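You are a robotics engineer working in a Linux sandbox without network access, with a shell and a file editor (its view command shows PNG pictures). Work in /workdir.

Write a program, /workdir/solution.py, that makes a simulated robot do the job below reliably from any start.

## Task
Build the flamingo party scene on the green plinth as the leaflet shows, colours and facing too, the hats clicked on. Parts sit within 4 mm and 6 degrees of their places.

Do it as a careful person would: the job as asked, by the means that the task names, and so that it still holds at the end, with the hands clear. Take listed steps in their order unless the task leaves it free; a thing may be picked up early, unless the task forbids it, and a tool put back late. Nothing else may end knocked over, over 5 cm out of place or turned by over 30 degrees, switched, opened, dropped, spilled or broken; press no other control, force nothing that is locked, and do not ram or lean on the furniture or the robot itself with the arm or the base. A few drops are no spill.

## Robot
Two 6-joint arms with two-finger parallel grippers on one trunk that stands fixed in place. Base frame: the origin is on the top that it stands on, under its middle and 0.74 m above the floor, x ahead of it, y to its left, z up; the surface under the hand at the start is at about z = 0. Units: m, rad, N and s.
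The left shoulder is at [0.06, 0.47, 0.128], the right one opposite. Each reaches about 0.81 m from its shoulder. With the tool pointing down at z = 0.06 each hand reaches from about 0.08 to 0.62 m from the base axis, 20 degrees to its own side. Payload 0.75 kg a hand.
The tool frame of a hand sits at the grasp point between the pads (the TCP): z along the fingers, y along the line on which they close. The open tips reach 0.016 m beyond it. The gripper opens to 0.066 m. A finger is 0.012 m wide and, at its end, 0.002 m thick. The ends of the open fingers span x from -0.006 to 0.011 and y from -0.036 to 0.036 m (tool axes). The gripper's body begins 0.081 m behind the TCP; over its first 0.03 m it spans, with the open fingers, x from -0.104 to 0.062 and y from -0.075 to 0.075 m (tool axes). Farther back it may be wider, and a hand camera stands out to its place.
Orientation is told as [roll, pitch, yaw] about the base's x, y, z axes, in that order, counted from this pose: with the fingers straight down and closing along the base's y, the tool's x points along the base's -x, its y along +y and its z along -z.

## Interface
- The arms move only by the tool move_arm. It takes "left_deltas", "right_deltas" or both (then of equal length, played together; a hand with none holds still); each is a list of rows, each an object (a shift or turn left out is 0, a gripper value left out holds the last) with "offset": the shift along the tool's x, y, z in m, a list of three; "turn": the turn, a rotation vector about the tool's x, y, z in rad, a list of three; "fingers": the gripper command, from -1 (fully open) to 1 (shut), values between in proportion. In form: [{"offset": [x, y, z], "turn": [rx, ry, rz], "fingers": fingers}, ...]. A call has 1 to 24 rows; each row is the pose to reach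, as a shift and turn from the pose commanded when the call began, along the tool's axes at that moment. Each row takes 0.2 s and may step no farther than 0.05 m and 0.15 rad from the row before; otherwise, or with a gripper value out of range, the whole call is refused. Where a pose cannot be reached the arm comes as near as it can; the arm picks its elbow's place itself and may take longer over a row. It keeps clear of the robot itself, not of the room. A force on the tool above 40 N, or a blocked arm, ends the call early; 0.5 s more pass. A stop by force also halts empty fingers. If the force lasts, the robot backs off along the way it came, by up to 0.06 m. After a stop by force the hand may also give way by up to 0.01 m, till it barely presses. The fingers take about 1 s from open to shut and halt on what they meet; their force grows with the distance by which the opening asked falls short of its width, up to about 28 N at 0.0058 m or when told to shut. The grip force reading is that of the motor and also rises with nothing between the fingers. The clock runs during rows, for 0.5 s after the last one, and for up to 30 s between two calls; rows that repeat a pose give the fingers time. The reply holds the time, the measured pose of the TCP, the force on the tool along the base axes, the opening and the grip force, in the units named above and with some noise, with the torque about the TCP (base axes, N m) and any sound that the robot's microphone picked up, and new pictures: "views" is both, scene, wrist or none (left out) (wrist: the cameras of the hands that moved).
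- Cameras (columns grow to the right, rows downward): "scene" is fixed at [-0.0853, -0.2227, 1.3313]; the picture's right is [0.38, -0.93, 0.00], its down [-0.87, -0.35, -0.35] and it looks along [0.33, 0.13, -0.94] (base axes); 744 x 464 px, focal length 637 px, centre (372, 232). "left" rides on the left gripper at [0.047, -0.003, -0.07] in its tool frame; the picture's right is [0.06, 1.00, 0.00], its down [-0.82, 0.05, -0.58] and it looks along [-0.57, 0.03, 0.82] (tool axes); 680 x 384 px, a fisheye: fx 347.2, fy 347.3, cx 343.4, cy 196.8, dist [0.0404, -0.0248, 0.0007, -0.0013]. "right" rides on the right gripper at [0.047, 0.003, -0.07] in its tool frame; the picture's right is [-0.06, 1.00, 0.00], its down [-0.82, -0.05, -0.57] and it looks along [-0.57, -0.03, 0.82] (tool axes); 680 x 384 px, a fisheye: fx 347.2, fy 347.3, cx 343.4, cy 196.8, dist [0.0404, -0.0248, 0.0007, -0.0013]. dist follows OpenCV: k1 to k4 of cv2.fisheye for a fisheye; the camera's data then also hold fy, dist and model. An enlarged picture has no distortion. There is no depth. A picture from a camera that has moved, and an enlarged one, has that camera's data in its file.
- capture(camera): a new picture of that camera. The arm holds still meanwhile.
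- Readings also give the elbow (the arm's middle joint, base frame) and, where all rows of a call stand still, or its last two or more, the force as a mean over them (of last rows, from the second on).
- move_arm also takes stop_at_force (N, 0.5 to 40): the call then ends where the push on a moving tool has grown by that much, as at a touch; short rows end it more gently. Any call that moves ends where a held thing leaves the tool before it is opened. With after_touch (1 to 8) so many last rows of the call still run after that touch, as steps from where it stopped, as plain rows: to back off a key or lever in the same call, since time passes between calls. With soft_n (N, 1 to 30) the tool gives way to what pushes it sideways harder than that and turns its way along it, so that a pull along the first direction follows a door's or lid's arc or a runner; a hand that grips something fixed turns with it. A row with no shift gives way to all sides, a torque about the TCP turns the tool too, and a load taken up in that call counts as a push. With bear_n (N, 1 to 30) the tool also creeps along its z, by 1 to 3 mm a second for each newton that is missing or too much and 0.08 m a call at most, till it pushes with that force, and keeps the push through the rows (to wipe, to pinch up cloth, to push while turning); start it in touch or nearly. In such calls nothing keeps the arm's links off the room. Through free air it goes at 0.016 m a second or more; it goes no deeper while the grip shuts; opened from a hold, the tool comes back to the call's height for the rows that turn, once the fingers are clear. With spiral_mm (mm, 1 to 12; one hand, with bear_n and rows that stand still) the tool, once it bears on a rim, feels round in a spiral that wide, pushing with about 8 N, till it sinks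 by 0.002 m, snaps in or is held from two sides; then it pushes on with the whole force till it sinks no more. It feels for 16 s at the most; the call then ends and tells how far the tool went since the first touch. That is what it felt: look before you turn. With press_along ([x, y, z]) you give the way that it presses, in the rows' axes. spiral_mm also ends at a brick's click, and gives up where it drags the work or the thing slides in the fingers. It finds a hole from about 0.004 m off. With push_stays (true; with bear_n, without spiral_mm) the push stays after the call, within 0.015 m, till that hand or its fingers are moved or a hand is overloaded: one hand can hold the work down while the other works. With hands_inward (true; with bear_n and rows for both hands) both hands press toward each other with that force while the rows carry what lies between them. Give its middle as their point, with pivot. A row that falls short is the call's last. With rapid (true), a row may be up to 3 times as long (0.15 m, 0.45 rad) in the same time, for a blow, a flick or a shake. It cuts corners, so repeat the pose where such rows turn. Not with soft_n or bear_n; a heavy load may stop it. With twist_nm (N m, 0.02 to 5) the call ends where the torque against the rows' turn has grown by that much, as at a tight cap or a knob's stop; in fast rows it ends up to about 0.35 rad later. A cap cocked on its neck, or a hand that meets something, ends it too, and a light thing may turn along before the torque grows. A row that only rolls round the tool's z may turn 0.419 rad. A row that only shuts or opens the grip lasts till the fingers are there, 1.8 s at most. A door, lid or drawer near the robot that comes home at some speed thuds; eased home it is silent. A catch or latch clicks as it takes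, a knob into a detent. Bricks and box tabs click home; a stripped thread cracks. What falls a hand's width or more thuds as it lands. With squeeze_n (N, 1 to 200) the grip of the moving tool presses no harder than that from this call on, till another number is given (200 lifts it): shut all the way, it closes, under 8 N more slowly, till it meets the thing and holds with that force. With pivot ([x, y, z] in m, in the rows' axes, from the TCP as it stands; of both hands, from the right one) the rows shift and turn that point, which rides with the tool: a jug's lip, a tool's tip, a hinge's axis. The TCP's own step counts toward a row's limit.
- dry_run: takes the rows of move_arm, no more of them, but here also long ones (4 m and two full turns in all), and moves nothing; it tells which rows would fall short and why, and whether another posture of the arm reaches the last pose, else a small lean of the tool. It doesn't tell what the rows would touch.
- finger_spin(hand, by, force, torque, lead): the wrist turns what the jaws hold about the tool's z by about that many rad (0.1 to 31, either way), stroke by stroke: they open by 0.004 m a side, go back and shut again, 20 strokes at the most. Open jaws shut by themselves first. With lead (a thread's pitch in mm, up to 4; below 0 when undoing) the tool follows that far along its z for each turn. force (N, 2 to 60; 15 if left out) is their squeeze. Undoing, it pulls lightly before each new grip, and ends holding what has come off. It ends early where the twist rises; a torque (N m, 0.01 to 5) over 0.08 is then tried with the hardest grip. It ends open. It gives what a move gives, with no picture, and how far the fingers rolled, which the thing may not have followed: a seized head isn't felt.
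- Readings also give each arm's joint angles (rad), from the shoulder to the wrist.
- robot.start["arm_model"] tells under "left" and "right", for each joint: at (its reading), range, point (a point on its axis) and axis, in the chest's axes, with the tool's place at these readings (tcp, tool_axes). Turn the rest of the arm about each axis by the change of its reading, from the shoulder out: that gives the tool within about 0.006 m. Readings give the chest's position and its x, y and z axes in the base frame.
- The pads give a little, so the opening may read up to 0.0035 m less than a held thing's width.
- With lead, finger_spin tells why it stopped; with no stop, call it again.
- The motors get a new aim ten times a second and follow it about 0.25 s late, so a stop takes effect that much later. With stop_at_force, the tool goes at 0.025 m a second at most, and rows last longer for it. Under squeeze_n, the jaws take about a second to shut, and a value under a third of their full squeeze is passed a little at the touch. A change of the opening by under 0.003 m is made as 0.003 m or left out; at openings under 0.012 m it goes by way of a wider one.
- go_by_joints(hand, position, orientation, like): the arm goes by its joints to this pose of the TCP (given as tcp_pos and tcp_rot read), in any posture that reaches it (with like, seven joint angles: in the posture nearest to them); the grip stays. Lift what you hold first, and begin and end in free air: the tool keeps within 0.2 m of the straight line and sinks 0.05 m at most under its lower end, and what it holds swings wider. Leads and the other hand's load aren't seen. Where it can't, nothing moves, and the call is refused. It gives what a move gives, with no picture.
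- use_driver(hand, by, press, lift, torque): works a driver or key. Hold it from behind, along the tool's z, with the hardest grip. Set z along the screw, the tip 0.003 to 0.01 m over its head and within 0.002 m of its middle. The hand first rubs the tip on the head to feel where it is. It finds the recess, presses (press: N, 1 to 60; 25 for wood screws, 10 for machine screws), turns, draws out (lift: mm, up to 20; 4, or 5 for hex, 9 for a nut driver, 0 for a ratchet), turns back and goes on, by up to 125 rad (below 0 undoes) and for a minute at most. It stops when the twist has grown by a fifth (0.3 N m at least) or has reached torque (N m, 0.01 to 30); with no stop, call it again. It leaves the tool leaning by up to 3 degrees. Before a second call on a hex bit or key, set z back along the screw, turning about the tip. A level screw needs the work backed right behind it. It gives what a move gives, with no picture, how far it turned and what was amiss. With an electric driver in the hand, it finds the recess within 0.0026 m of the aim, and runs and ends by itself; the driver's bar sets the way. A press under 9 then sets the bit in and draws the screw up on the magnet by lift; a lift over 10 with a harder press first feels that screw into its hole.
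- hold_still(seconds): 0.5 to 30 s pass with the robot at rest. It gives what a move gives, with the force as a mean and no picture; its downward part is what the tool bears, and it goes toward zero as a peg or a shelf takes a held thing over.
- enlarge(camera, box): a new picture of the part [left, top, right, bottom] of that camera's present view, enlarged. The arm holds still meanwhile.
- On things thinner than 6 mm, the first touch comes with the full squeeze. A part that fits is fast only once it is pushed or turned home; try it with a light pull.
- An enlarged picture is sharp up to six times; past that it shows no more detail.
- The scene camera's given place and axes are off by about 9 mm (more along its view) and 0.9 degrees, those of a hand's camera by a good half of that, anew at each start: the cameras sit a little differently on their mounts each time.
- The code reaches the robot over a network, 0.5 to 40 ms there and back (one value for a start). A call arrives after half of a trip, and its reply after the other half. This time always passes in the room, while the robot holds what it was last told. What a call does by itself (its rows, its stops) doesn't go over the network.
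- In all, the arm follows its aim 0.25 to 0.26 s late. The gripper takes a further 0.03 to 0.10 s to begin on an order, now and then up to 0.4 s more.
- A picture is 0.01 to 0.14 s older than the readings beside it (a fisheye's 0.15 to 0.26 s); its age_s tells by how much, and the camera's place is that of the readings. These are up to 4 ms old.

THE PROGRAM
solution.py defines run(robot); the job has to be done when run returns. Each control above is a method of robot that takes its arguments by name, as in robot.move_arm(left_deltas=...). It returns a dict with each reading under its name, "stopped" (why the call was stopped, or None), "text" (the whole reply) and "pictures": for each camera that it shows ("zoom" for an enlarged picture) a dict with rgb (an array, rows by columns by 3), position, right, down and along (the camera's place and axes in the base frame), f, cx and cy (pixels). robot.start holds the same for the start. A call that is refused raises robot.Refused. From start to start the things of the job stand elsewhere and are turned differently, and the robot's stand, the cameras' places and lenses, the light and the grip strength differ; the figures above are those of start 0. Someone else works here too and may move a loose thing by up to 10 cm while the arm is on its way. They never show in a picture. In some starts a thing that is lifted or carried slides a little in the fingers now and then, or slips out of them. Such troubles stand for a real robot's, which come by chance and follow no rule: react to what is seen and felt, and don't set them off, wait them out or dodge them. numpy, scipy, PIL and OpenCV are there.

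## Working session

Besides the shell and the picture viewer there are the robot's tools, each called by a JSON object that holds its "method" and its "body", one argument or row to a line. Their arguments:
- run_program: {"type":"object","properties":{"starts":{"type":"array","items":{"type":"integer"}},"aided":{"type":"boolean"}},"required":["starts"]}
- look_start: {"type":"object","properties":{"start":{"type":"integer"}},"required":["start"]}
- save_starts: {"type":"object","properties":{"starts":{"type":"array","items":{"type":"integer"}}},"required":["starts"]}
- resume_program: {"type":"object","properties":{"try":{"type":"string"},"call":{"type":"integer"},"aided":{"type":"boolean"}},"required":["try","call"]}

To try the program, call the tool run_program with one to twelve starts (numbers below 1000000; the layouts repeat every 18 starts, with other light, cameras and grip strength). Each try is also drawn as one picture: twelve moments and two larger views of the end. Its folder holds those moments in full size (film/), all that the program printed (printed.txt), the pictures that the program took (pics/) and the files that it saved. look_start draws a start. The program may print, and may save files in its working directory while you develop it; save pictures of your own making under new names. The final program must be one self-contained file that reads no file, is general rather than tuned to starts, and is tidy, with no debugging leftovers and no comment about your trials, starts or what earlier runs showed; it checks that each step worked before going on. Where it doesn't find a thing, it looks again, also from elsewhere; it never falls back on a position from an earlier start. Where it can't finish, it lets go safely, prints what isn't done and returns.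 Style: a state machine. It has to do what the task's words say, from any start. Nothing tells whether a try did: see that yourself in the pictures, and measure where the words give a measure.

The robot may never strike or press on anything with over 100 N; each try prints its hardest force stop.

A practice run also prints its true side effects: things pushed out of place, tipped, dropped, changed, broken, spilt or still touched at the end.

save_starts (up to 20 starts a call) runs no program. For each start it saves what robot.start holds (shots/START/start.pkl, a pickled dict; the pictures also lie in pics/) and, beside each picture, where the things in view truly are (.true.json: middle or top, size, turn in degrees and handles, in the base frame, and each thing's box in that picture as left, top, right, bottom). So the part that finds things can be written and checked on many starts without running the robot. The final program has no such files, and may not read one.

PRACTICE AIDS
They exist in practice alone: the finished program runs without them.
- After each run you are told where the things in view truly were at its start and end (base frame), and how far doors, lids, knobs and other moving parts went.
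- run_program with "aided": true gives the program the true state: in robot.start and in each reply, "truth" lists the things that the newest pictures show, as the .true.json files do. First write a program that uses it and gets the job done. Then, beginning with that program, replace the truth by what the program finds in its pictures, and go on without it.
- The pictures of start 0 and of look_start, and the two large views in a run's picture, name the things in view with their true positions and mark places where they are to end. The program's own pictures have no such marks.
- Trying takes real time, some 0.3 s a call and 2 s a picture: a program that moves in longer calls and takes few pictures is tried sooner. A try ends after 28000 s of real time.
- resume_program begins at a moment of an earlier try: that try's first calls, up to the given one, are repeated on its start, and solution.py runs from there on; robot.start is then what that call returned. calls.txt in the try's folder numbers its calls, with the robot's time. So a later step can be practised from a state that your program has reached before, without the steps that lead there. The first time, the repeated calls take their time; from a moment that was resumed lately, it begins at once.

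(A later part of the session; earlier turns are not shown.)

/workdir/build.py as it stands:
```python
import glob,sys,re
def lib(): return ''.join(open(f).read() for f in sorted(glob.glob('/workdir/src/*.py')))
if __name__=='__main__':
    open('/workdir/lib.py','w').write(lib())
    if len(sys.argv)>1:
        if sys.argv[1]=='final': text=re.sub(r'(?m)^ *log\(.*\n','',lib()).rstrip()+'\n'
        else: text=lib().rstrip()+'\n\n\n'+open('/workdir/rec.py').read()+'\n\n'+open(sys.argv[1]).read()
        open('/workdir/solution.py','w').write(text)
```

View /workdir/runs/030_start82/film.png

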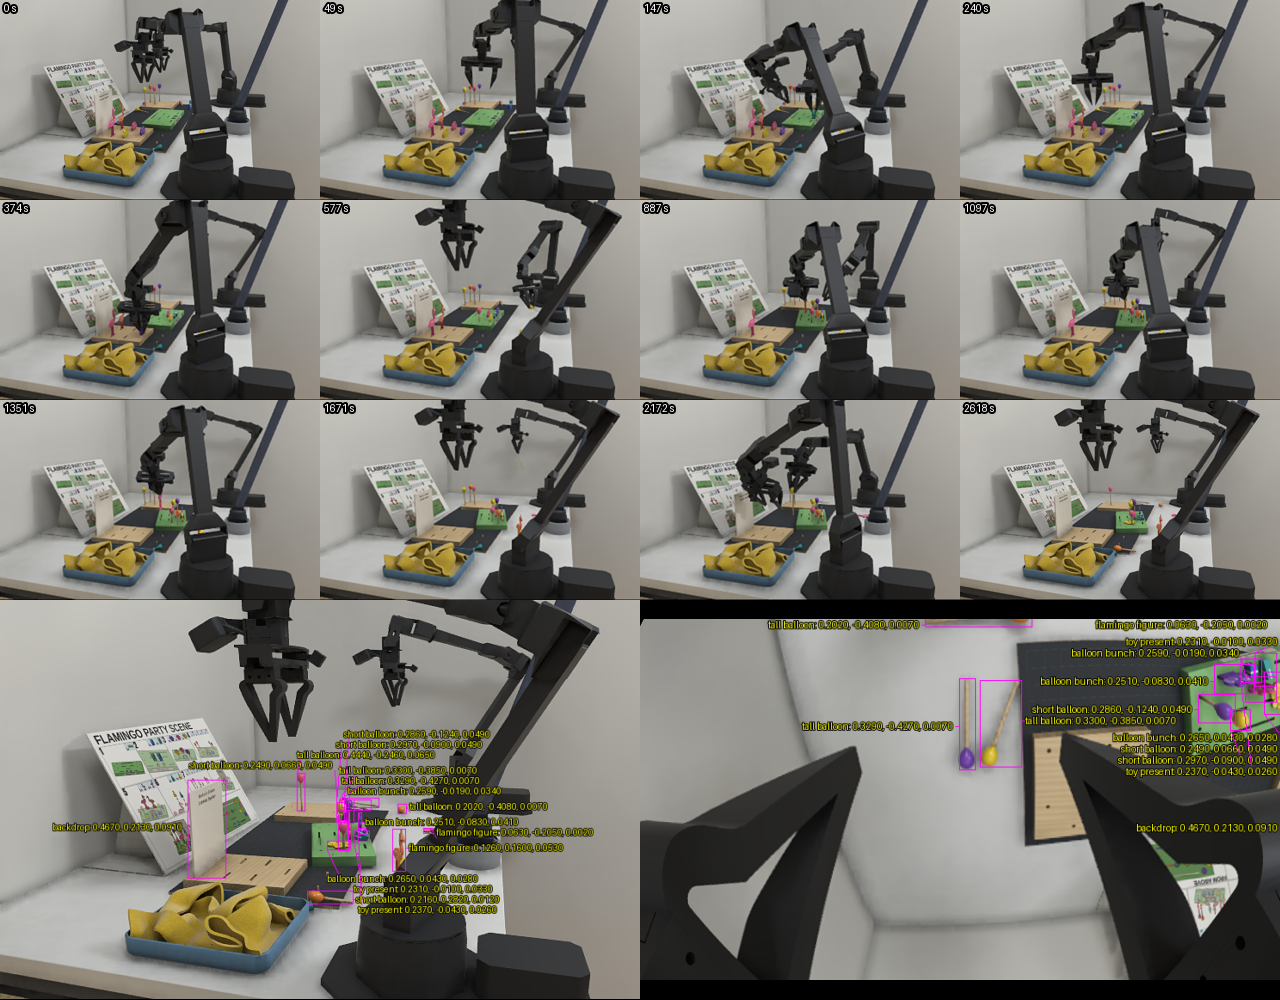

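```bash
cd /workdir && cat src/k_job.py
```

```text
# -------------------------------------------------------- the state machine

# The first look round, for the left hand (mirrored for the right): the point of the table looked at,
# azimuth and elevation of the line of sight, its length, and the camera's roll.
SURVEY = [(0.31, 0.0, -75, 50, 0.30, 0), (0.31, 0.0, -50, 70, 0.3, -70), (0.31, 0.0, -30, 65, 0.30, 0),
          (0.31, 0.0, -50, 70, 0.3, 60), (0.31, 0.0, -5, 55, 0.28, 0), (0.42, 0.1, -10, 70, 0.3, 0),
          (0.42, 0.2, 0, 50, 0.33, 0), (0.42, 0.33, 25, 60, 0.3, 0), (0.42, 0.36, -30, 75, 0.3, 0),
          (0.42, 0.2, -40, 70, 0.3, 0), (0.2, 0.12, -60, 75, 0.33, 0), (0.17, 0.1, -120, 65, 0.33, 0),
          (0.15, 0.22, -115, 75, 0.33, 0), (0.2, 0.33, -90, 70, 0.33, 0), (0.22, 0.4, -40, 85, 0.33, 0),
          (0.26, 0.46, 15, 70, 0.33, 0)]
# Where a lost part is looked for.
SEARCH = np.c_[(*combinations((0.13, 0.29, 0.45), (-0.36, -0.18, 0, 0.18, 0.34)), np.full(15, 0.02))]
PATIENCE = 8    # setbacks with one part before it is left undone
HOVER = 12 * MM
LEAN = 3 * DEG  # how far a stick tips towards a side of its hole


def cube(middle, half):
    return middle + half * np.r_[np.eye(3), -np.eye(3)]


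class Job:
    """Each state is a method that does its step, checks it, and returns the next state."""

    def __init__(self, robot):
        self.arms = [Arm(robot, side) for side in SHOULDERS]
        self.arms[0].other, self.arms[1].other = self.arms[::-1]
        self.scene = self.part = self.grip = self.landing = None
        self.place = None       # where the part is to be put down, if not in its seat
        self.way = None         # the joint angles on the last stretch to the part
        self.holding = False
        self.views = []
        self.shunned = []       # the camera's places before setbacks
        self.setbacks = 0
        self.inspected = False
        self.finishing = 0      # tries at ending safely

    # ---- helpers

    def loaded_hand(self):
        return self.grip.hand(self.scene.obstacles(self.part), self.part.shape)

    def park(self, *arms):
        """Takes the arms to rest, fingers open. One that finds no path lets the other go first and backs out."""
        for second_try, arm in itertools.product((False, True), sorted(arms, key=lambda arm: -arm.tool[2, 3])):
            hand, rest = Hand(arm, self.scene.obstacles(), arm.opening), rest_joints(arm)
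            if np.abs(arm.q - rest).max() > 0.1:
                if second_try:
                    self.withdraw(hand)
                    hand.go(rest)
                elif route := hand.route(arm.q, rest):
                    arm.follow(*route)
            if second_try and arm.opening < OPEN - 3 * MM:
                arm.grip(OPEN)

    def nearest_arm(self, point):
        return min(self.arms, key=lambda arm: norm(SHOULDERS[arm.side] - point))

    def look_at(self, arm, sights, elevations, distances, frame_points=None, unknown=np.zeros((0, 16))):
        """Views of the sights from two sides, enlarged to the frame's points if there are any."""
        obstacles, screens, views = np.r_[self.scene.obstacles(), unknown], self.scene.obstacles(self.part), []
        for route in viewpoints(arm, obstacles, sights, screens, elevations, distances, self.shunned[-4:]):
            arm.follow(*route, hold=3)
            views.append(arm.look() if frame_points is None else arm.zoom(frame_points))
        return views

    def look_from_above(self, arm, target, clearance):
        """Views of a stretch of table, with the hand kept over whatever may stand there."""
        return self.look_at(arm, cube(target * [1, 1, 0] + 0.04 * Z, 0.02), (65, 50, 80),
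                            max(0.22, clearance + 0.1) + np.array([0, 0.06, 0.12]),
                            unknown=box(pose(0.45 * X), (0.22, 0.6, clearance)))

    def check_hold(self):
        """Follows the held part with the hand, and makes sure that it is still there."""
        self.part.T = self.grip.arm.tool @ inv(self.grip.G)
        if not 0.3 * self.grip.width < self.grip.arm.opening < self.grip.opening - 2 * MM:
            self.holding = False
            raise Setback(f"the {self.part} is not in the hand")

    def withdraw(self, hand, rise=0.0):
        arm = hand.arm
        way = hand.way_out(arm.tool, rise)
        if way is None:
            way = arm.joints_for(shifted(arm.tool, np.outer(np.arange(0, 0.041, 0.008), Z)))
            way = way[joint_room(way - arm.offsets) > -0.05]
        if len(way):
            arm.follow(way, pace=0.5)

    def let_go(self):
        arm = self.grip.arm
        arm.follow(arm.q)
        arm.grip(self.grip.opening)
        self.holding = False
        self.withdraw(self.grip.hand(self.scene.obstacles()))

    def hover_over(self, poses, height):
        """Carries the part to that height over the easiest of the poses that there is room for."""
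        hand, grip, arm = self.loaded_hand(), self.grip, self.grip.arm
        targets = shifted(poses @ grip.G, height * Z)
        apart = norm(to_twist(inv(targets) @ arm.tool) / np.repeat([0.03, 0.3], 3), axis=1)
        least_room = -min(2 + 2 * grip.setbacks, 7) * MM      # the hand's balls have that much to spare
        if apart.min() < 1 and len(grip.easiest(poses[[apart.argmin()]], hand.obstacles, least_room)):
            arm.follow(*arm.joints_for(shifted(targets[apart.argmin()], [8 * MM * Z, 0 * Z])), hold=2)
            return True
        self.park(arm.other)
        if hand.room(arm.q)[0] < FREE / 2:
            self.withdraw(hand, LIFT - HOVER)
        for T in grip.easiest(poses, hand.obstacles, least_room)[:5]:
            way = hand.way_out(shifted(T @ grip.G, height * Z), LIFT - HOVER)
            route = way is not None and hand.route(arm.q, way[-1])
            if route:
                arm.follow(*route, way[::-1], hold=2)
                return True
        return False

    def seat_points(self):
        """Points round the part and its seat, for a picture of both."""
        return np.r_[apply(self.part.T, self.part.shape.corners.clip(None, 0.12)),
                     cube(self.scene.mouth(self.part)[:3, 3], 0.035)]

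    def seen_in_seat(self):
        """Whether the other hand's camera shows the part in its seat."""
        part, scene = self.part, self.scene
        self.views = [self.grip.arm.other.zoom(self.seat_points())]
        scene.register(self.views)
        seat = nearest_turn(scene.goal(part), part.shape, part.T)
        if part.shape.top_heavy:
            seat = pose(seat[:3, 3], part.T[:3, :3])
        fit = fit_outline(part, seat, self.views, scene.obstacles(part), (5, 3, 1.5, 1), (2 * MM, 0.04))
        log("sits", str(part), float(fit.support), 1000 * to_twist(inv(seat) @ fit.T))
        sight = unit(seat[:3, 3] - self.views[0].eye)
        T = shifted(fit.T, sight * (sight @ (seat - fit.T)[:3, 3]))     # one view tells little about the distance
        if fit.support > 0.3 and scene.in_seat(part, T):
            part.T = T
            return True
        return False

    # ---- states

    def survey(self):
        """Looks round with both hands, calibrates them on the plinth and finds the things.
        After a setback, the looks come from other sides."""
        views = []
        for arm in self.arms:
            arm.follow(rest_joints(arm))
        for arm in self.arms[::-1]:
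            mirror = np.sign(SHOULDERS[arm.side][1])
            for x, y, azimuth, elevation, distance, roll in SURVEY:
                target = np.array([x, y * mirror if y else -0.04, 0.02])
                azimuth = mirror * (azimuth - 6 * self.setbacks)
                arm.follow(arm.sighting(target, azimuth * DEG, elevation * DEG, distance, mirror * roll * DEG), hold=2)
                views.append(arm.look())
            arm.follow(rest_joints(arm))
        self.scene = Scene(calibrate(self.arms, views), views)
        self.scene.find(self.scene.parts, views)
        self.scene.find_studs(views)
        return self.choose

    def choose(self):
        """Takes up the next part in the leaflet's order; parts with no known place are looked for first."""
        waiting = [part for part in self.scene.parts if not part.seated and part.setbacks < PATIENCE
                   and (part.bearer is None or part.bearer.setbacks < PATIENCE)]
        missing = [part for part in waiting if part.T is None]
        self.part, self.grip, self.place = (missing + waiting + [None])[0], None, None
        self.views = []
        if not waiting:
            return self.finish if self.inspected else self.inspect
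        return self.search if missing else self.locate

    def search(self):
        """Looks for a lost part, first where it was last seen, then farther and farther from there."""
        part, scene = self.part, self.scene
        missing = [other for other in scene.parts if other.T is None]
        clearance = RACK_TOP + max(other.shape.height for other in missing)
        first = scene.plinth[:3, 3] if part.lost_at is None else part.lost_at
        views = []
        for target in [first, *sorted(SEARCH, key=lambda target: norm(target - first))]:
            arm = self.nearest_arm(target)
            self.park(*self.arms if not views else [arm.other])
            try:
                views += self.look_from_above(arm, target, clearance)
            except Setback:
                continue
            scene.find([other for other in missing if other.T is None], views[-6:])
            if part.T is not None:
                return self.choose
        raise Setback(f"the {part} was not found", PATIENCE / 3)

    def locate(self):
        """Takes a close look at the part."""
        part, scene = self.part, self.scene
        self.park(*self.arms)
        grip, known = direct_grip(scene, part, self.arms, scene.obstacles(part)), part.T
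        extent = norm(part.shape.corners - part.shape.heart, axis=1).max() + 0.012
        self.views = self.look_at(grip.arm if grip else self.nearest_arm(part.heart),
                                  apply(part.T, part.shape.mark_points * [0, 1, 1]), (50, 35, 65, 80),
                                  max(0.17, 2.3 * extent) + np.array([0, 0.05, 0.11]), cube(part.heart, extent))
        scene.find([part], self.views)
        if part.T is None:
            part.T = known
            self.park(*self.arms)
            part.lose()
            raise Setback(f"the {part} is not where it was")
        part.seated = scene.sits_right(part, part.T)
        return self.choose if part.seated else self.plan

    def plan(self):
        """Picks the hand and its grip."""
        self.grip, self.place = best_grip(self.scene, self.part, self.arms)
        log("grip", self.grip.arm.side, 1000 * apply(self.grip.G, [0.0025, 0, 0.016])[0], self.grip.G[:3, 2], 1000 * self.grip.opening, float(self.grip.cost), self.place is not None)
        return self.approach

    def approach(self):
        """Brings the hand before the part and lets its own camera see that the part is still there."""
        part, scene, grip = self.part, self.scene, self.grip
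        self.park(grip.arm.other)
        hand, planned = grip.hand(scene.obstacles()), part.heart
        way = hand.way_out(scene.grounded(part) @ grip.G)
        if way is None:
            raise Setback(f"there is no room to reach the {part}")
        grip.arm.grip(grip.opening)
        hand.go(way[-1], hold=3)
        view = grip.arm.zoom(np.r_[apply(part.T, part.shape.corners), cube(part.heart, 0.02)])
        view.play = 0.3 * MM
        self.views.append(view)
        alone = fit_outline(part, part.T, [view], scene.obstacles(part), (4, 2.5, 1.5), (2 * MM, 0.02))
        fit = fit_outline(part, alone.T, self.views, scene.obstacles(part), (3, 2, 1))
        log("approach", float(alone.support), float(fit.support), 1000 * (apply(fit.T, part.shape.heart)[0] - part.heart))
        if alone.support < 0.15:
            raise Setback(f"the {part} is no longer where it was")
        part.T = fit.T if part.shape.turns else shifted(part.T, apply(fit.T, part.shape.heart)[0] - planned)
        tools = grip.arm.tool_at(way[::-1])
        self.way = grip.arm.joints_for(shifted(tools, (scene.grounded(part) @ grip.G - tools[-1])[:3, 3]))
        return self.grasp

    def grasp(self):
        """Takes the part and lifts it; one that is in its seat already only has to be set right."""
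        part, grip, arm = self.part, self.grip, self.grip.arm
        arm.follow(self.way, pace=0.4, hold=2)
        log("grasp error", 1000 * to_twist(inv(part.T @ grip.G) @ arm.tool))
        arm.grip(0)
        log("width", arm.opening, arm.reply[arm.side + "_grasp_force"])
        grip.G = inv(part.T) @ arm.tool
        self.holding, part.handled, self.landing = True, True, Landing(grip, part.shape)
        self.check_hold()
        if (part.bearer or part.shape.top_heavy) and self.scene.in_seat(part, part.T):
            self.landing.aim_at(self.scene.mouth(part), part.T)
            return self.click if part.bearer else self.lean
        self.withdraw(self.loaded_hand(), LIFT)
        self.check_hold()
        return self.carry if self.place is None else self.put_down

    def put_down(self):
        """Lays the part on the bare table, to be taken anew."""
        grip, arm = self.grip, self.grip.arm
        if not self.hover_over(self.place[None], HOVER):
            self.place = better_place(self.scene, self.part, grip, self.arms)
            raise Setback(f"there is no room to put the {self.part} down")
        self.check_hold()
        tips = hand_balls(round(grip.opening, 3))[:FINGER_BALLS]
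        sunk = -gaps(self.scene.floors, apply(self.place @ grip.G, tips[:, :3]), tips[:, 3]).min()
        arm.follow(arm.joints_for(shifted(self.place @ grip.G, (1 * MM + max(sunk, 0)) * Z)), pace=0.1, hold=2)
        self.check_hold()
        self.let_go()
        return self.choose

    def carry(self):
        """Brings the part over its seat."""
        part, scene = self.part, self.scene
        if not self.hover_over(seated_poses(scene.goal(part), part.shape), part.shape.depth + HOVER):
            if part.shape.turns != 1:
                self.place = better_place(scene, part, self.grip, self.arms)
            raise Setback(f"there is no room to bring the {part} to its seat")
        self.check_hold()
        return self.measure

    def measure(self):
        """The other hand looks where the seat is, and how the part lies in the fingers."""
        part, scene, grip = self.part, self.scene, self.grip
        ends, body = np.outer((-1, 1), part.shape.span * Y), np.outer((0.15, 0.3), part.shape.height * Z)
        sights = np.r_[apply(scene.mouth(part), ends + 1 * MM * Z), apply(part.T, np.r_[ends, body])]
        self.views = self.look_at(grip.arm.other, sights, (30, 20, 40, 52), (0.16, 0.2, 0.26, 0.33), self.seat_points())
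        self.check_hold()
        unsure = 2 - (scene.register_on(part.bearer, self.views) if part.bearer else scene.register(self.views))
        views = [view.carried(grip.arm.tool) for view in self.views]
        fit = fit_in_hand(part, grip.arm.tool, views, scene.obstacles(part))
        change = to_twist(inv(part.T) @ fit.T)
        log("in hand", 1000 * change, float(fit.support), unsure, "plinth", 1000 * scene.plinth[:2, 3], 1000 * scene.plinth[1, 0])
        if fit.support < 0.35:
            raise Setback(f"the {part} could not be made out in the hand", 0.7)
        part.T, grip.G = fit.T, inv(fit.T) @ grip.arm.tool
        if norm(change[3:5]) > 0.07 or norm(change[:3]) > 7 * MM:
            raise Setback(f"the {part} has moved in the fingers", 0.25)
        if unsure == 2 and grip.setbacks > 0.4:
            return self.find_plinth
        if unsure == 2 or unsure and grip.setbacks < 0.9:
            raise Setback(f"the seat of the {part} was not seen from two sides", 0.5)
        return self.insert

    def find_plinth(self):
        """The hand with the part makes way, and the other one looks where the plinth has got to."""
        arm = self.grip.arm
        self.withdraw(self.loaded_hand(), LIFT)
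        self.park(arm.other)
        self.loaded_hand().go(rest_joints(arm))
        self.check_hold()
        found = self.scene.find_plinth(self.look_from_above(arm.other, self.scene.plinth[:3, 3], 0.15))
        raise Setback("the plinth had to be looked for" if found else "the plinth was not found")

    def insert(self):
        """Lets the part's foot down into its seat."""
        part, landing = self.part, self.landing
        landing.aim_at(self.scene.mouth(part), part.T)
        if not landing.touch_down():
            raise Setback(f"the {part} did not find its way in", 0.4)
        if part.bearer:
            return self.click
        home = landing.slide_home()
        self.check_hold()
        if not (home or self.seen_in_seat()):
            self.withdraw(self.loaded_hand(), LIFT)
            raise Setback(f"the {part} stuck on its way in")
        return self.lean if part.shape.top_heavy else self.release

    def click(self):
        """Presses a hat home. On its peg it counts as put down: a pull might lift the bearer with it."""
        self.holding = False
        self.part.clicked = self.landing.click_home()
        self.check_hold()
        if not self.part.clicked:
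            raise Setback(f"the {self.part} was not heard to click on", PATIENCE / 3)
        return self.release

    def lean(self):
        """A tall stick tips over in its square hole, too far if into a corner. So it is leant on a side."""
        part, arm = self.part, self.grip.arm
        pivot = self.scene.mouth(part) @ pose(-part.shape.depth / 2 * Z)
        sides = np.array([X, Y, -X, -Y])
        wanted = Z + LEAN * sides[(sides @ apply(inv(pivot), part.heart)[0]).argmax()]
        for _ in range(3):
            swing = np.cross(unit(apply(inv(pivot), part.heart)[0]), wanted)
            log("lean", 1000 * apply(inv(pivot), part.heart)[0], 1000 * swing)
            if norm(swing) < LEAN / 4:
                break
            arm.follow(arm.joints_for(pivot @ from_twist(np.r_[0, 0, 0, swing]) @ inv(pivot) @ arm.tool), hold=2)
            self.check_hold()
        return self.release

    def release(self):
        """Lets go, and looks whether the part stays in its seat."""
        self.let_go()
        self.part.seated, self.inspected = self.seen_in_seat(), False
        if not self.part.seated:
            raise Setback(f"the {self.part} was not seen in its seat")
        return self.choose

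    def recover(self):
        """After a setback: goes on with a part that is still held, else lets go and starts afresh."""
        part = self.part
        if self.holding:
            self.check_hold()
            if gaps(self.scene.floors, apply(part.T, part.shape.corners)).min() < 3 * MM:
                self.withdraw(self.loaded_hand(), LIFT)
            take_anew = self.grip.setbacks > 2.5 and part.shape.turns != 1
            if self.place is None and (take_anew or part.setbacks >= PATIENCE):
                self.place = better_place(self.scene, part, self.grip, self.arms)
            if part.setbacks < PATIENCE + 2:
                return self.carry if self.place is None else self.put_down
        if self.grip:
            self.let_go()
        return self.choose

    def inspect(self):
        """A last look at the whole scene. A part that no longer shows in its seat gets its turn again."""
        scene, views = self.scene, []
        tops = np.vstack([apply(scene.goal(part), (part.shape.height + 3 * MM) * Z)
                          for part in scene.parts if part.bearer is None])
        self.inspected = True
        for arm in self.arms:
            self.park(*self.arms)
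            views += self.look_at(arm, tops, (35, 25, 50), (0.26, 0.32), np.r_[tops, apply(scene.plinth, RIMS)])
        scene.register(views)
        for part in (part for part in scene.parts if part.seated):
            score, T = scene.try_pose(part, part.T, views)
            log("inspect", str(part), float(score), 1000 * to_twist(inv(scene.goal(part)) @ T))
            if score > 0.25:
                part.T = T
            if score <= 0.25 or not scene.sits_right(part, T):
                part.seated, part.trouble, part.setbacks = False, "it did not pass the last look", part.setbacks + 1.5
        return self.choose

    def finish(self):
        """Lets go of whatever is held, as low as may be, and takes the hands away."""
        self.finishing += 1
        if self.holding and self.finishing == 1:
            self.place = better_place(self.scene, self.part, self.grip, self.arms)
            if self.place is not None:
                self.put_down()
        if self.grip:
            self.let_go()
        self.park(*self.arms)
        return None

    def after(self, setback):
        """Counts the setback and gives the state to go on with."""
        self.setbacks += setback.weight
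        self.shunned += [view.eye for view in self.views[:2]]
        if self.part:
            self.part.setbacks += setback.weight
            self.part.trouble = str(setback)
        if self.grip:
            self.grip.setbacks += setback.weight
        if self.scene is None:
            print(f"The first look round failed: {setback}.")
            return self.survey if self.setbacks < 3 else None
        if self.finishing or self.setbacks > 6 * PATIENCE:
            return self.finish if self.finishing < 3 else None
        return self.recover

    def report(self):
        undone = [part for part in (self.scene.parts if self.scene else kit()) if not part.seated]
        for part in undone:
            print(f"Not done: the {part} is not in its place ({part.trouble}).")
        if not undone:
            print("The scene is built.")


def run(robot):
    job = Job(robot)
    state = job.survey
    while state:
        try:
            state = state()
        except Setback as setback:
            state = job.after(setback)
        except (ValueError, IndexError, cv2.error) as error:
            state = job.after(Setback(f"a reckoning failed: {error}"))
    job.report()
```

```bash
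cd /workdir && cat tools.py && ls runs/030_start82/pics | head -20 && cat runs/030_start82/pics/$(ls runs/030_start82/pics | grep json | sed -n 30p)
```

```text
import sys,pickle,glob,json,time,os; sys.path.insert(0,'/workdir')
import build; open('/workdir/lib.py','w').write(build.lib()); exec(compile(build.lib(),'/workdir/lib.py','exec'))
os.path.exists('/workdir/viz/a.png') and os.remove('/workdir/viz/a.png')
np.set_printoptions(precision=2,suppress=True,linewidth=200)
def unpack(o):
    o=dict(o)
    if 'pictures' in o: o['pictures']={c:{**p,'rgb':cv2.imdecode(p['rgb'],1) if p['rgb'].ndim<3 else p['rgb']} for c,p in o['pictures'].items()}
    return o
def load(d): return [(n,k,unpack(o),t) for n,k,o,t in pickle.load(open(d+'/log.pkl','rb'))]
class Fake:
    Refused=KeyError
    def __init__(s,start): s.start=start
def arms_of(start):
    r=Fake(start);A={n:Arm(r,n) for n in SHOULDERS};A['left'].other=A['right'];A['right'].other=A['left'];return A
def tile(ims,cols,w=None,f='viz/a.png'):
    ims=[np.clip(i,0,255).astype('u1') for i in ims]
    if w: ims=[cv2.resize(i,(w,int(i.shape[0]*w/i.shape[1])),interpolation=cv2.INTER_AREA if w<i.shape[1] else cv2.INTER_CUBIC) for i in ims]
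    H=max(i.shape[0] for i in ims);W=max(i.shape[1] for i in ims)
    ims=[np.pad(i,((0,H-i.shape[0]),(0,W-i.shape[1]),(0,0))) for i in ims]
    while len(ims)%cols: ims.append(ims[0]*0)
    cv2.imwrite('/workdir/'+f,np.vstack([np.hstack(ims[i:i+cols]) for i in range(0,len(ims),cols)])[:,:,::-1])
def sdir(i): return '/workdir/runs/%s_start%d'%('012' if i<3 else '013' if i<15 else '014',i)
def survey(i):
    L=load(sdir(i));A=arms_of(L[0][2]);V=[];truth={}
    for n,k,o,t in L:
        for a in A.values(): a.read(o) if 'left_tcp_pos' in o else 0
        if t=='view':
            for c,p in o['pictures'].items(): V.append(View(A[c],p))
        for th in o.get('truth',[]): truth[(th['name'],tuple(np.round(th['centre'],2)))]=th
    return A,V,list(truth.values())
def calibrated(i):
    A,V,truth=survey(i);f='/workdir/cache/cal%d.pkl'%i
    if not os.path.exists(f):
        os.makedirs('/workdir/cache',exist_ok=True);P=calibrate(list(A.values()),V)
        pickle.dump((P,{n:(a.offsets,a.mount,a.base,a.blind,a.gains) for n,a in A.items()}),open(f,'wb'))
    P,C=pickle.load(open(f,'rb'))
    for n,a in A.items(): a.offsets,a.mount,a.base,a.blind,a.gains=C[n]
    for v in V: v.place();v.develop()
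    return A,V,P,truth
def mosaic(V,O,U,W,ur,wr,s=1.):
    w,u=np.meshgrid(np.arange(wr[1],wr[0],-s),np.arange(ur[0],ur[1],s),indexing='ij')
    Xs=O+(u[...,None]*U+w[...,None]*W)*MM;st=[]
    for v in V:
        c=v.sample(v.project(Xs));c[~v.covers(Xs)|(norm(Xs-v.eye,axis=-1)>.5)]=np.nan;st.append(c.astype('f2'))
    st=np.sort(np.array(st),0);n=np.isfinite(st).sum(0)
    return np.nan_to_num(np.take_along_axis(st,(np.maximum(n-1,0)//2)[None],0)[0].astype('f4'))
def grid(im,ur,wr,s,g=10,lab=2):
    im=np.ascontiguousarray(np.clip(im,0,255).astype('u1'));ov=im.copy()
    for a in range(int(np.ceil(ur[0]/g))*g,int(ur[1])+1,g):
        x=int(round((a-ur[0])/s));cv2.line(ov,(x,0),(x,9999),(0,255,255),1)
        if a%(lab*g)==0:[cv2.putText(i,str(a),(x+1,12),0,.4,(255,0,0)) for i in (im,ov)]
    for a in range(int(np.ceil(wr[0]/g))*g,int(wr[1])+1,g):
        y=int(round((wr[1]-a)/s));cv2.line(ov,(0,y),(9999,y),(0,255,255),1)
        if a%(lab*g)==0:[cv2.putText(i,str(a),(1,y-1),0,.4,(255,0,0)) for i in (im,ov)]
    return cv2.addWeighted(im,.75,ov,.25,0)
def rect(V,O,U,W,ur,wr,s,g=10,gam=1): return grid(255*(mosaic(V,np.array(O),np.array(U),np.array(W),ur,wr,s)/255)**gam,ur,wr,s,g)
def zooms(d,A): return [View(A[k['camera']],o['pictures']['zoom']) for n,k,o,t in load(d) if n=='enlarge']

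import copy
def scene_of(i,fresh=False):
    A,V,P,tr=calibrated(i);f='/workdir/cache/scene%d.pkl'%i
    if fresh or not os.path.exists(f):
        S=Scene(P,V);pickle.dump({k:v for k,v in S.__dict__.items() if k!='parts'},open(f,'wb'))
    S=Scene.__new__(Scene);S.__dict__.update(pickle.load(open(f,'rb')));S.parts=kit()
    g='/workdir/cache/parts%d.pkl'%i
    if os.path.exists(g):
        for p,T in zip(S.parts[:9]+S.parts[9:11][::-1]+S.parts[11:],pickle.load(open(g,"rb"))): p.T=T
    return A,V,S,tr
def overlay(v,parts,crop=None,size=300,T=None):
    """draws outlines; crop=(point,half metres)"""
    im=v.rgb;o=np.zeros(2);k=1.
    if crop is not None:
        c=v.project(crop[0]);h=crop[1]/v.pixel_size(crop[0]);o=c-h;k=size/(2*h)
        im=cv2.warpAffine(im,np.array([[k,0,-k*o[0]],[0,k,-k*o[1]]]),(size,size),flags=cv2.INTER_CUBIC)
    im=im.copy()
    for p in parts:
        if p.T is None and T is None: continue
        pts=outline(p.shape,p.T if T is None else T,v,4/k)[0]
        for u in (v.project(pts)-o)*k:
            if abs(u).max()<5000: cv2.circle(im,(int(u[0]*8),int(u[1]*8)),7,(255,0,0) if p.colour in('teal','blue','beige','purple') else (0,0,255),-1,cv2.LINE_AA,3)
    return im[::-1,::-1]
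exec(compile(open('/workdir/rec.py').read(),'/workdir/rec.py','exec'))
def rundir(n,s=None): return sorted(glob.glob('/workdir/runs/%03d_start%s*'%(n,'' if s is None else s)),key=len)[0]
def calls(d): return pickle.load(open(d+'/log.pkl','rb'))
def state(d,call,name='*'): return restore(sorted(glob.glob('%s/s%04d_%s.pkl'%(d,call,name)),key=os.path.getmtime)[0],None)[0]
def views_in(d,job,lo,hi):
    """views rebuilt from the pictures of this try's own calls lo..hi (1-based index in log.pkl)"""
    V=[];L=calls(d);A={a.side:a for a in job.arms};files=[f for f in sorted(glob.glob(d+'/pics/*.png'),key=lambda f:int(os.path.basename(f).split('_')[0])) if int(os.path.basename(f).split('_')[0])>0]
    files=files[len(files)-sum(len(o.get('pictures',{})) for n,k,o,t in L):];j=0
    for i,(n,k,o,t) in enumerate(L,1):
        if 'left_tcp_pos' in o and i<=hi:
            for a in job.arms: a.read(o)
        for c,p in o.get('pictures',{}).items():
            f=files[j];j+=1
            if lo<=i<=hi and k['camera']!='scene': V.append(View(A[k['camera']],{**p,'rgb':cv2.imread(f)[:,:,::-1]}))
    return V
def draw_rims(v,S,im=None):
    im=v.rgb.copy() if im is None else im
    for u in v.project(apply(S.plinth,RIMS)):
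        if abs(u).max()<5000: cv2.circle(im,(int(u[0]*8),int(u[1]*8)),7,(255,0,255),-1,cv2.LINE_AA,3)
    return im
def show(job,parts=None,views=None,rims=True):
    ims=[]
    for v in views or job.views:
        im=np.ascontiguousarray(overlay(v,parts or [job.part])[::-1,::-1])
        ims.append((draw_rims(v,job.scene,im) if rims else im)[::-1,::-1])
    return ims
def after(run,s,call,name='recover'):
    """the first saved state of that name after the call"""
    f=[x for x in sorted(glob.glob(rundir(run,s)+'/s*_%s.pkl'%name)) if int(os.path.basename(x)[1:5])>call][0]
    return restore(f,None)[0]
def log(*a): print(*[round(x,3) if isinstance(x,float) else x for x in a])
000_left.json
000_left.png
000_right.json
000_right.png
000_scene.json
000_scene.png
007_right.json
007_right.png
010_right.json
010_right.png
012_right.json
012_right.png
015_right.json
015_right.png
017_right.json
017_right.png
020_right.json
020_right.png
022_right.json
022_right.png
{"position": [0.1567, 0.1931, 0.3384], "right": [0.8648, 0.5022, 0.0004], "down": [0.4379, -0.7544, 0.489], "along": [0.2458, -0.4228, -0.8723], "f": 347.2, "cx": 343.4, "cy": 196.8, "fy": 347.3, "dist": [0.0404, -0.0248, 0.0007, -0.0013], "model": "fisheye", "age_s": 0.176}
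```

```bash
cd /workdir && awk '$2>700 && $2<1150' runs/030_start82/calls.txt | awk '{printf "%s:%s:%s ", $1,$2,substr($4,1,4)}' | fold -w 220; echo; ls runs/030_start82/pics | grep png | awk -F_ '$1>=380 && $1<=620' | tr '\n' ' '
```

```text
374:700.1:move 375:702.4:move 376:703.9:move 377:704.9:move 378:706.0:move 379:707.7:move 380:710.9:move 381:712.2:move 382:717.3:move 383:717.4:enla 384:720.1:move 385:720.1:enla 386:721.8:move 387:724.3:move 388:724.3:
enla 389:726.5:move 390:727.6:move 391:729.4:move 392:734.8:move 393:735.9:move 394:739.7:move 395:739.7:enla 396:742.0:move 397:742.1:enla 398:743.7:move 399:745.5:move 400:745.5:enla 401:747.6:move 402:747.7:enla 403:7
49.5:move 404:752.6:move 405:756.8:move 406:759.5:move 407:763.2:move 408:763.3:capt 409:766.4:move 410:766.4:capt 411:770.8:move 412:775.4:move 413:779.2:move 414:783.4:move 415:783.4:enla 416:786.1:move 417:786.1:enla 
418:788.1:move 419:789.8:move 420:791.5:move 421:792.4:move 422:793.5:move 423:794.7:move 424:795.8:move 425:796.9:move 426:797.9:move 427:799.0:move 428:800.9:move 429:800.9:enla 430:805.9:move 431:810.5:move 432:813.2:
move 433:814.6:move 434:817.4:move 435:817.4:enla 436:821.4:move 437:821.4:enla 438:823.4:move 439:827.4:move 440:828.9:move 441:829.0:enla 442:832.0:move 443:833.1:move 444:834.8:move 445:839.4:move 446:842.9:move 447:8
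48.0:move 448:848.0:enla 449:850.8:move 450:850.8:enla 451:852.5:move 452:854.4:move 453:854.4:enla 454:857.1:move 455:857.1:enla 456:859.1:move 457:863.2:move 458:866.8:move 459:869.9:move 460:870.0:capt 461:874.1:move 
462:874.1:capt 463:878.6:move 464:883.6:move 465:887.3:move 466:887.3:enla 467:892.3:move 468:892.3:enla 469:894.2:move 470:898.7:move 471:902.2:move 472:905.4:move 473:905.5:capt 474:909.6:move 475:909.6:capt 476:914.0:
move 477:919.0:move 478:924.0:move 479:924.0:enla 480:926.8:move 481:926.8:enla 482:928.7:move 483:932.7:move 484:934.4:move 485:938.0:move 486:941.1:move 487:941.2:capt 488:945.3:move 489:945.3:capt 490:949.6:move 491:9
54.6:move 492:959.3:move 493:959.3:enla 494:962.0:move 495:962.1:enla 496:964.0:move 497:968.1:move 498:969.4:move 499:973.0:move 500:976.2:move 501:976.2:capt 502:980.3:move 503:980.4:capt 504:984.7:move 505:989.7:move 
506:993.4:move 507:993.4:enla 508:998.4:move 509:998.4:enla 510:1000.3:move 511:1004.8:move 512:1008.4:move 513:1011.5:move 514:1011.5:capt 515:1015.7:move 516:1015.7:capt 517:1020.0:move 518:1025.0:move 519:1030.1:move 
520:1030.1:enla 521:1032.9:move 522:1032.9:enla 523:1034.8:move 524:1038.8:move 525:1040.5:move 526:1044.2:move 527:1047.4:move 528:1047.4:capt 529:1051.6:move 530:1051.6:capt 531:1056.0:move 532:1061.0:move 533:1064.2:m
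ove 534:1064.2:enla 535:1068.8:move 536:1068.8:enla 537:1070.7:move 538:1074.9:move 539:1076.3:move 540:1079.8:move 541:1083.0:move 542:1083.0:capt 543:1087.1:move 544:1087.2:capt 545:1091.5:move 546:1096.5:move 547:1100
.2:move 548:1100.2:enla 549:1105.2:move 550:1105.2:enla 551:1107.1:move 552:1111.7:move 553:1115.2:move 554:1118.4:move 555:1118.4:capt 556:1122.5:move 557:1122.6:capt 558:1128.3:move 559:1132.4:move 560:1137.7:move 561:
1139.2:move 562:1140.1:move 563:1141.3:move 564:1143.2:move 565:1145.9:move 
382_zoom.png 390_zoom.png 392_zoom.png 403_zoom.png 408_zoom.png 411_zoom.png 414_zoom.png 429_zoom.png 431_zoom.png 434_zoom.png 441_zoom.png 443_zoom.png 446_zoom.png 448_zoom.png 455_left.png 457_left.png 462_zoom.png 464_zoom.png 477_zoom.png 483_zoom.png 485_zoom.png 489_zoom.png 497_zoom.png 499_zoom.png 502_zoom.png 504_zoom.png 509_right.png 511_right.png 516_zoom.png 518_zoom.png 523_right.png 525_right.png 529_zoom.png 531_zoom.png 538_right.png 540_right.png 544_zoom.png 546_zoom.png 552_right.png 554_right.png 559_zoom.png 561_zoom.png 566_right.png 568_right.png 572_zoom.png 574_zoom.png 581_right.png 583_right.png 587_zoom.png 589_zoom.png 595_right.png 597_right.png 602_zoom.png 604_zoom.png 609_right.png 611_right.png 
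```

```bash
cd /workdir && cat > tp.py <<'EOF'
"""tp.py RUN START lo hi [cols] [w]: tile of a try's pictures with numbers lo..hi -> viz/a.png"""
import sys,glob,os,cv2,numpy as np
run,s,lo,hi=map(int,sys.argv[1:5]);cols=int(sys.argv[5]) if len(sys.argv)>5 else 5;w=int(sys.argv[6]) if len(sys.argv)>6 else 380
d=sorted(glob.glob('/workdir/runs/%03d_start%d*'%(run,s)),key=len)[0]
fs=[f for f in sorted(glob.glob(d+'/pics/*.png'),key=lambda f:int(os.path.basename(f).split('_')[0])) if lo<=int(os.path.basename(f).split('_')[0])<=hi]
ims=[]
for f in fs:
    im=cv2.imread(f)[::-1,::-1];im=cv2.resize(im,(w,int(im.shape[0]*w/im.shape[1])),interpolation=cv2.INTER_AREA)
    im=np.ascontiguousarray(np.pad(im,((0,w-im.shape[0]),(0,0),(0,0))));cv2.putText(im,os.path.basename(f)[:-4],(4,16),0,.55,(0,0,255),2);ims.append(im)
while len(ims)%cols: ims.append(ims[0]*0)
cv2.imwrite('/workdir/viz/a.png',np.vstack([np.hstack(ims[i:i+cols]) for i in range(0,len(ims),cols)]))
EOF
python3 tp.py 30 82 382 490 6 320
```

```text
(no output)
```

View /workdir/viz/a.png

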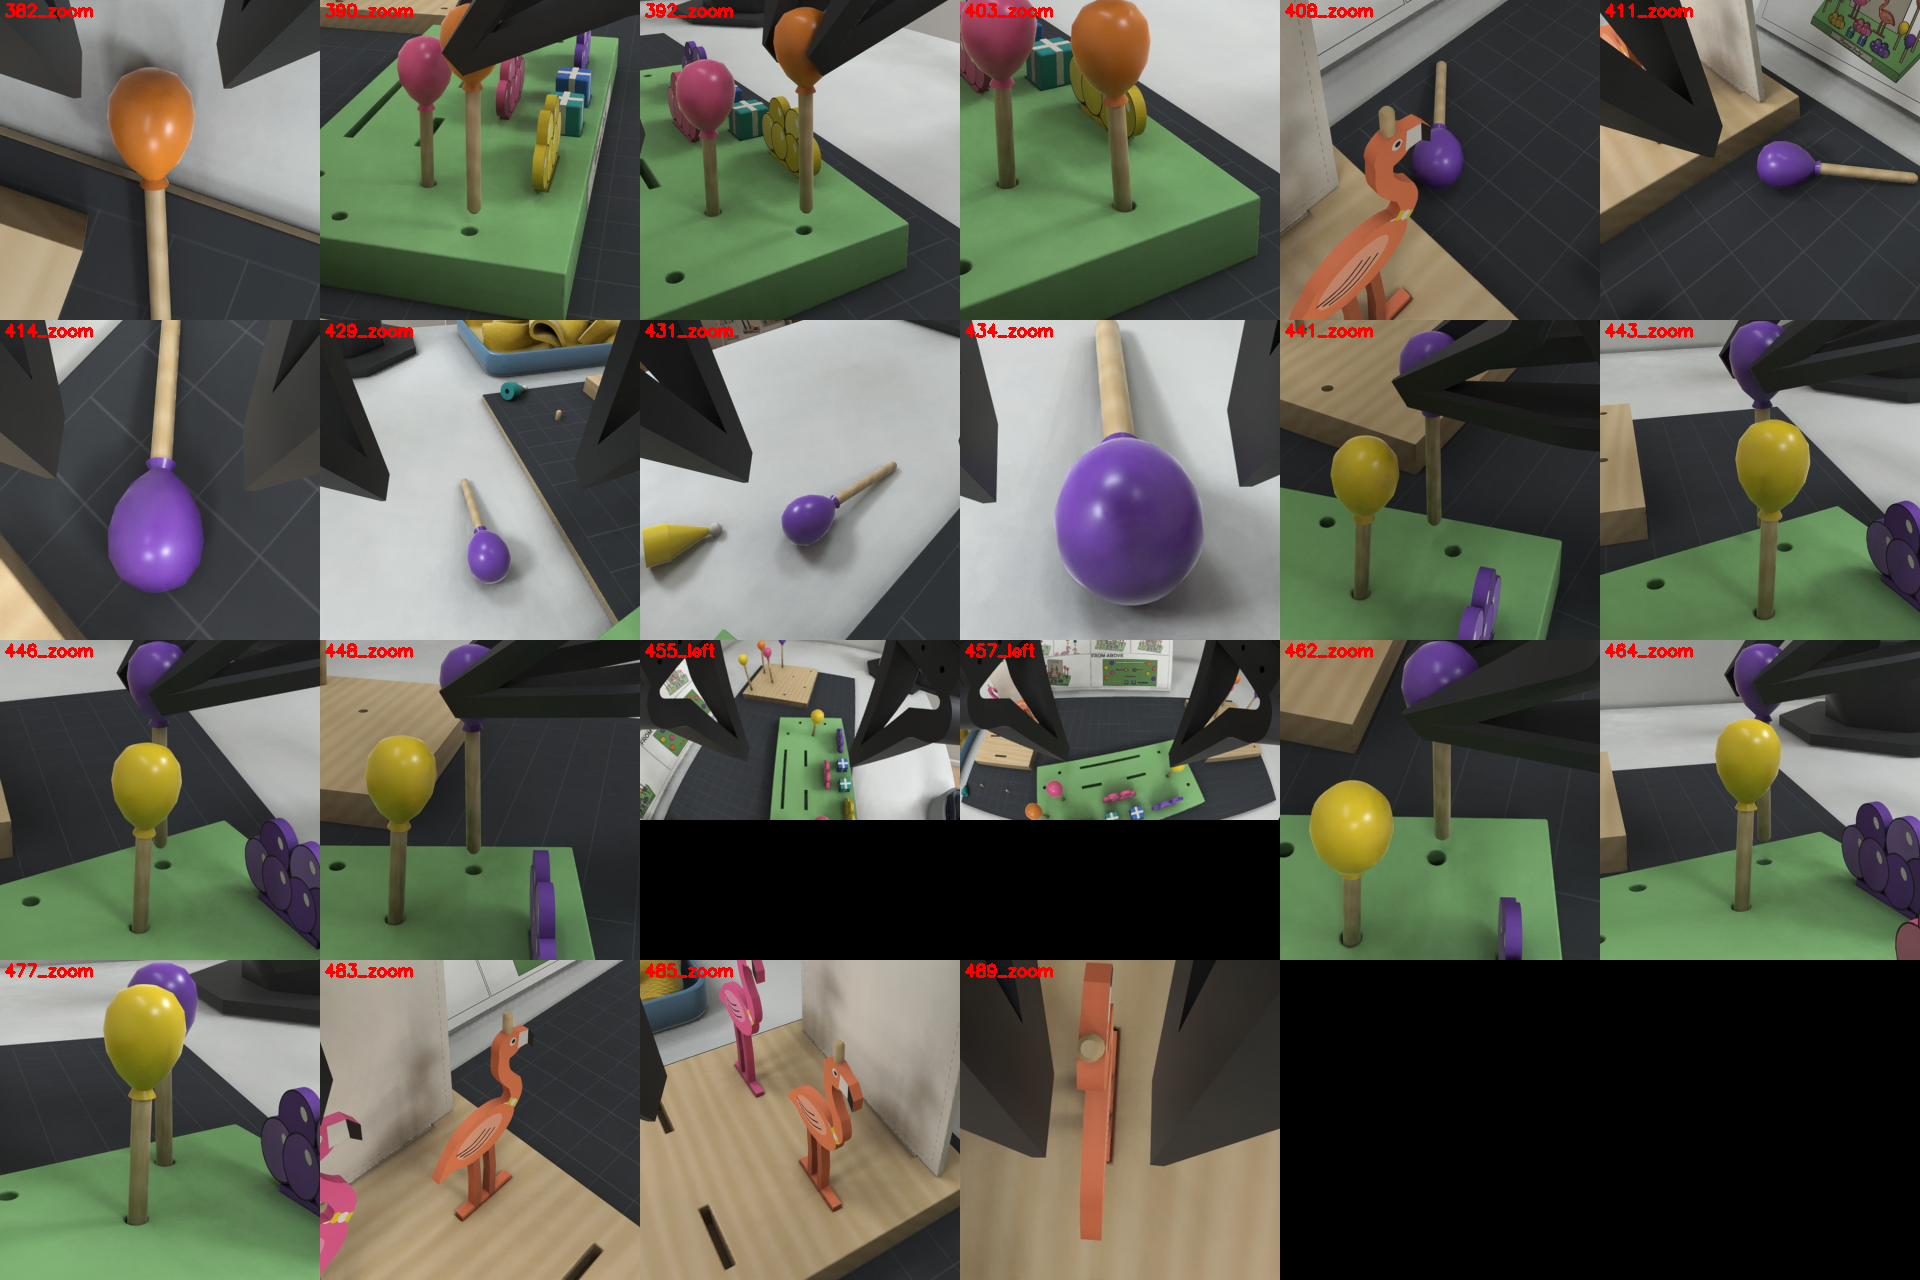

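```bash
cd /workdir && python3 tp.py 30 82 495 590 6 320
```

```text
(no output)
```

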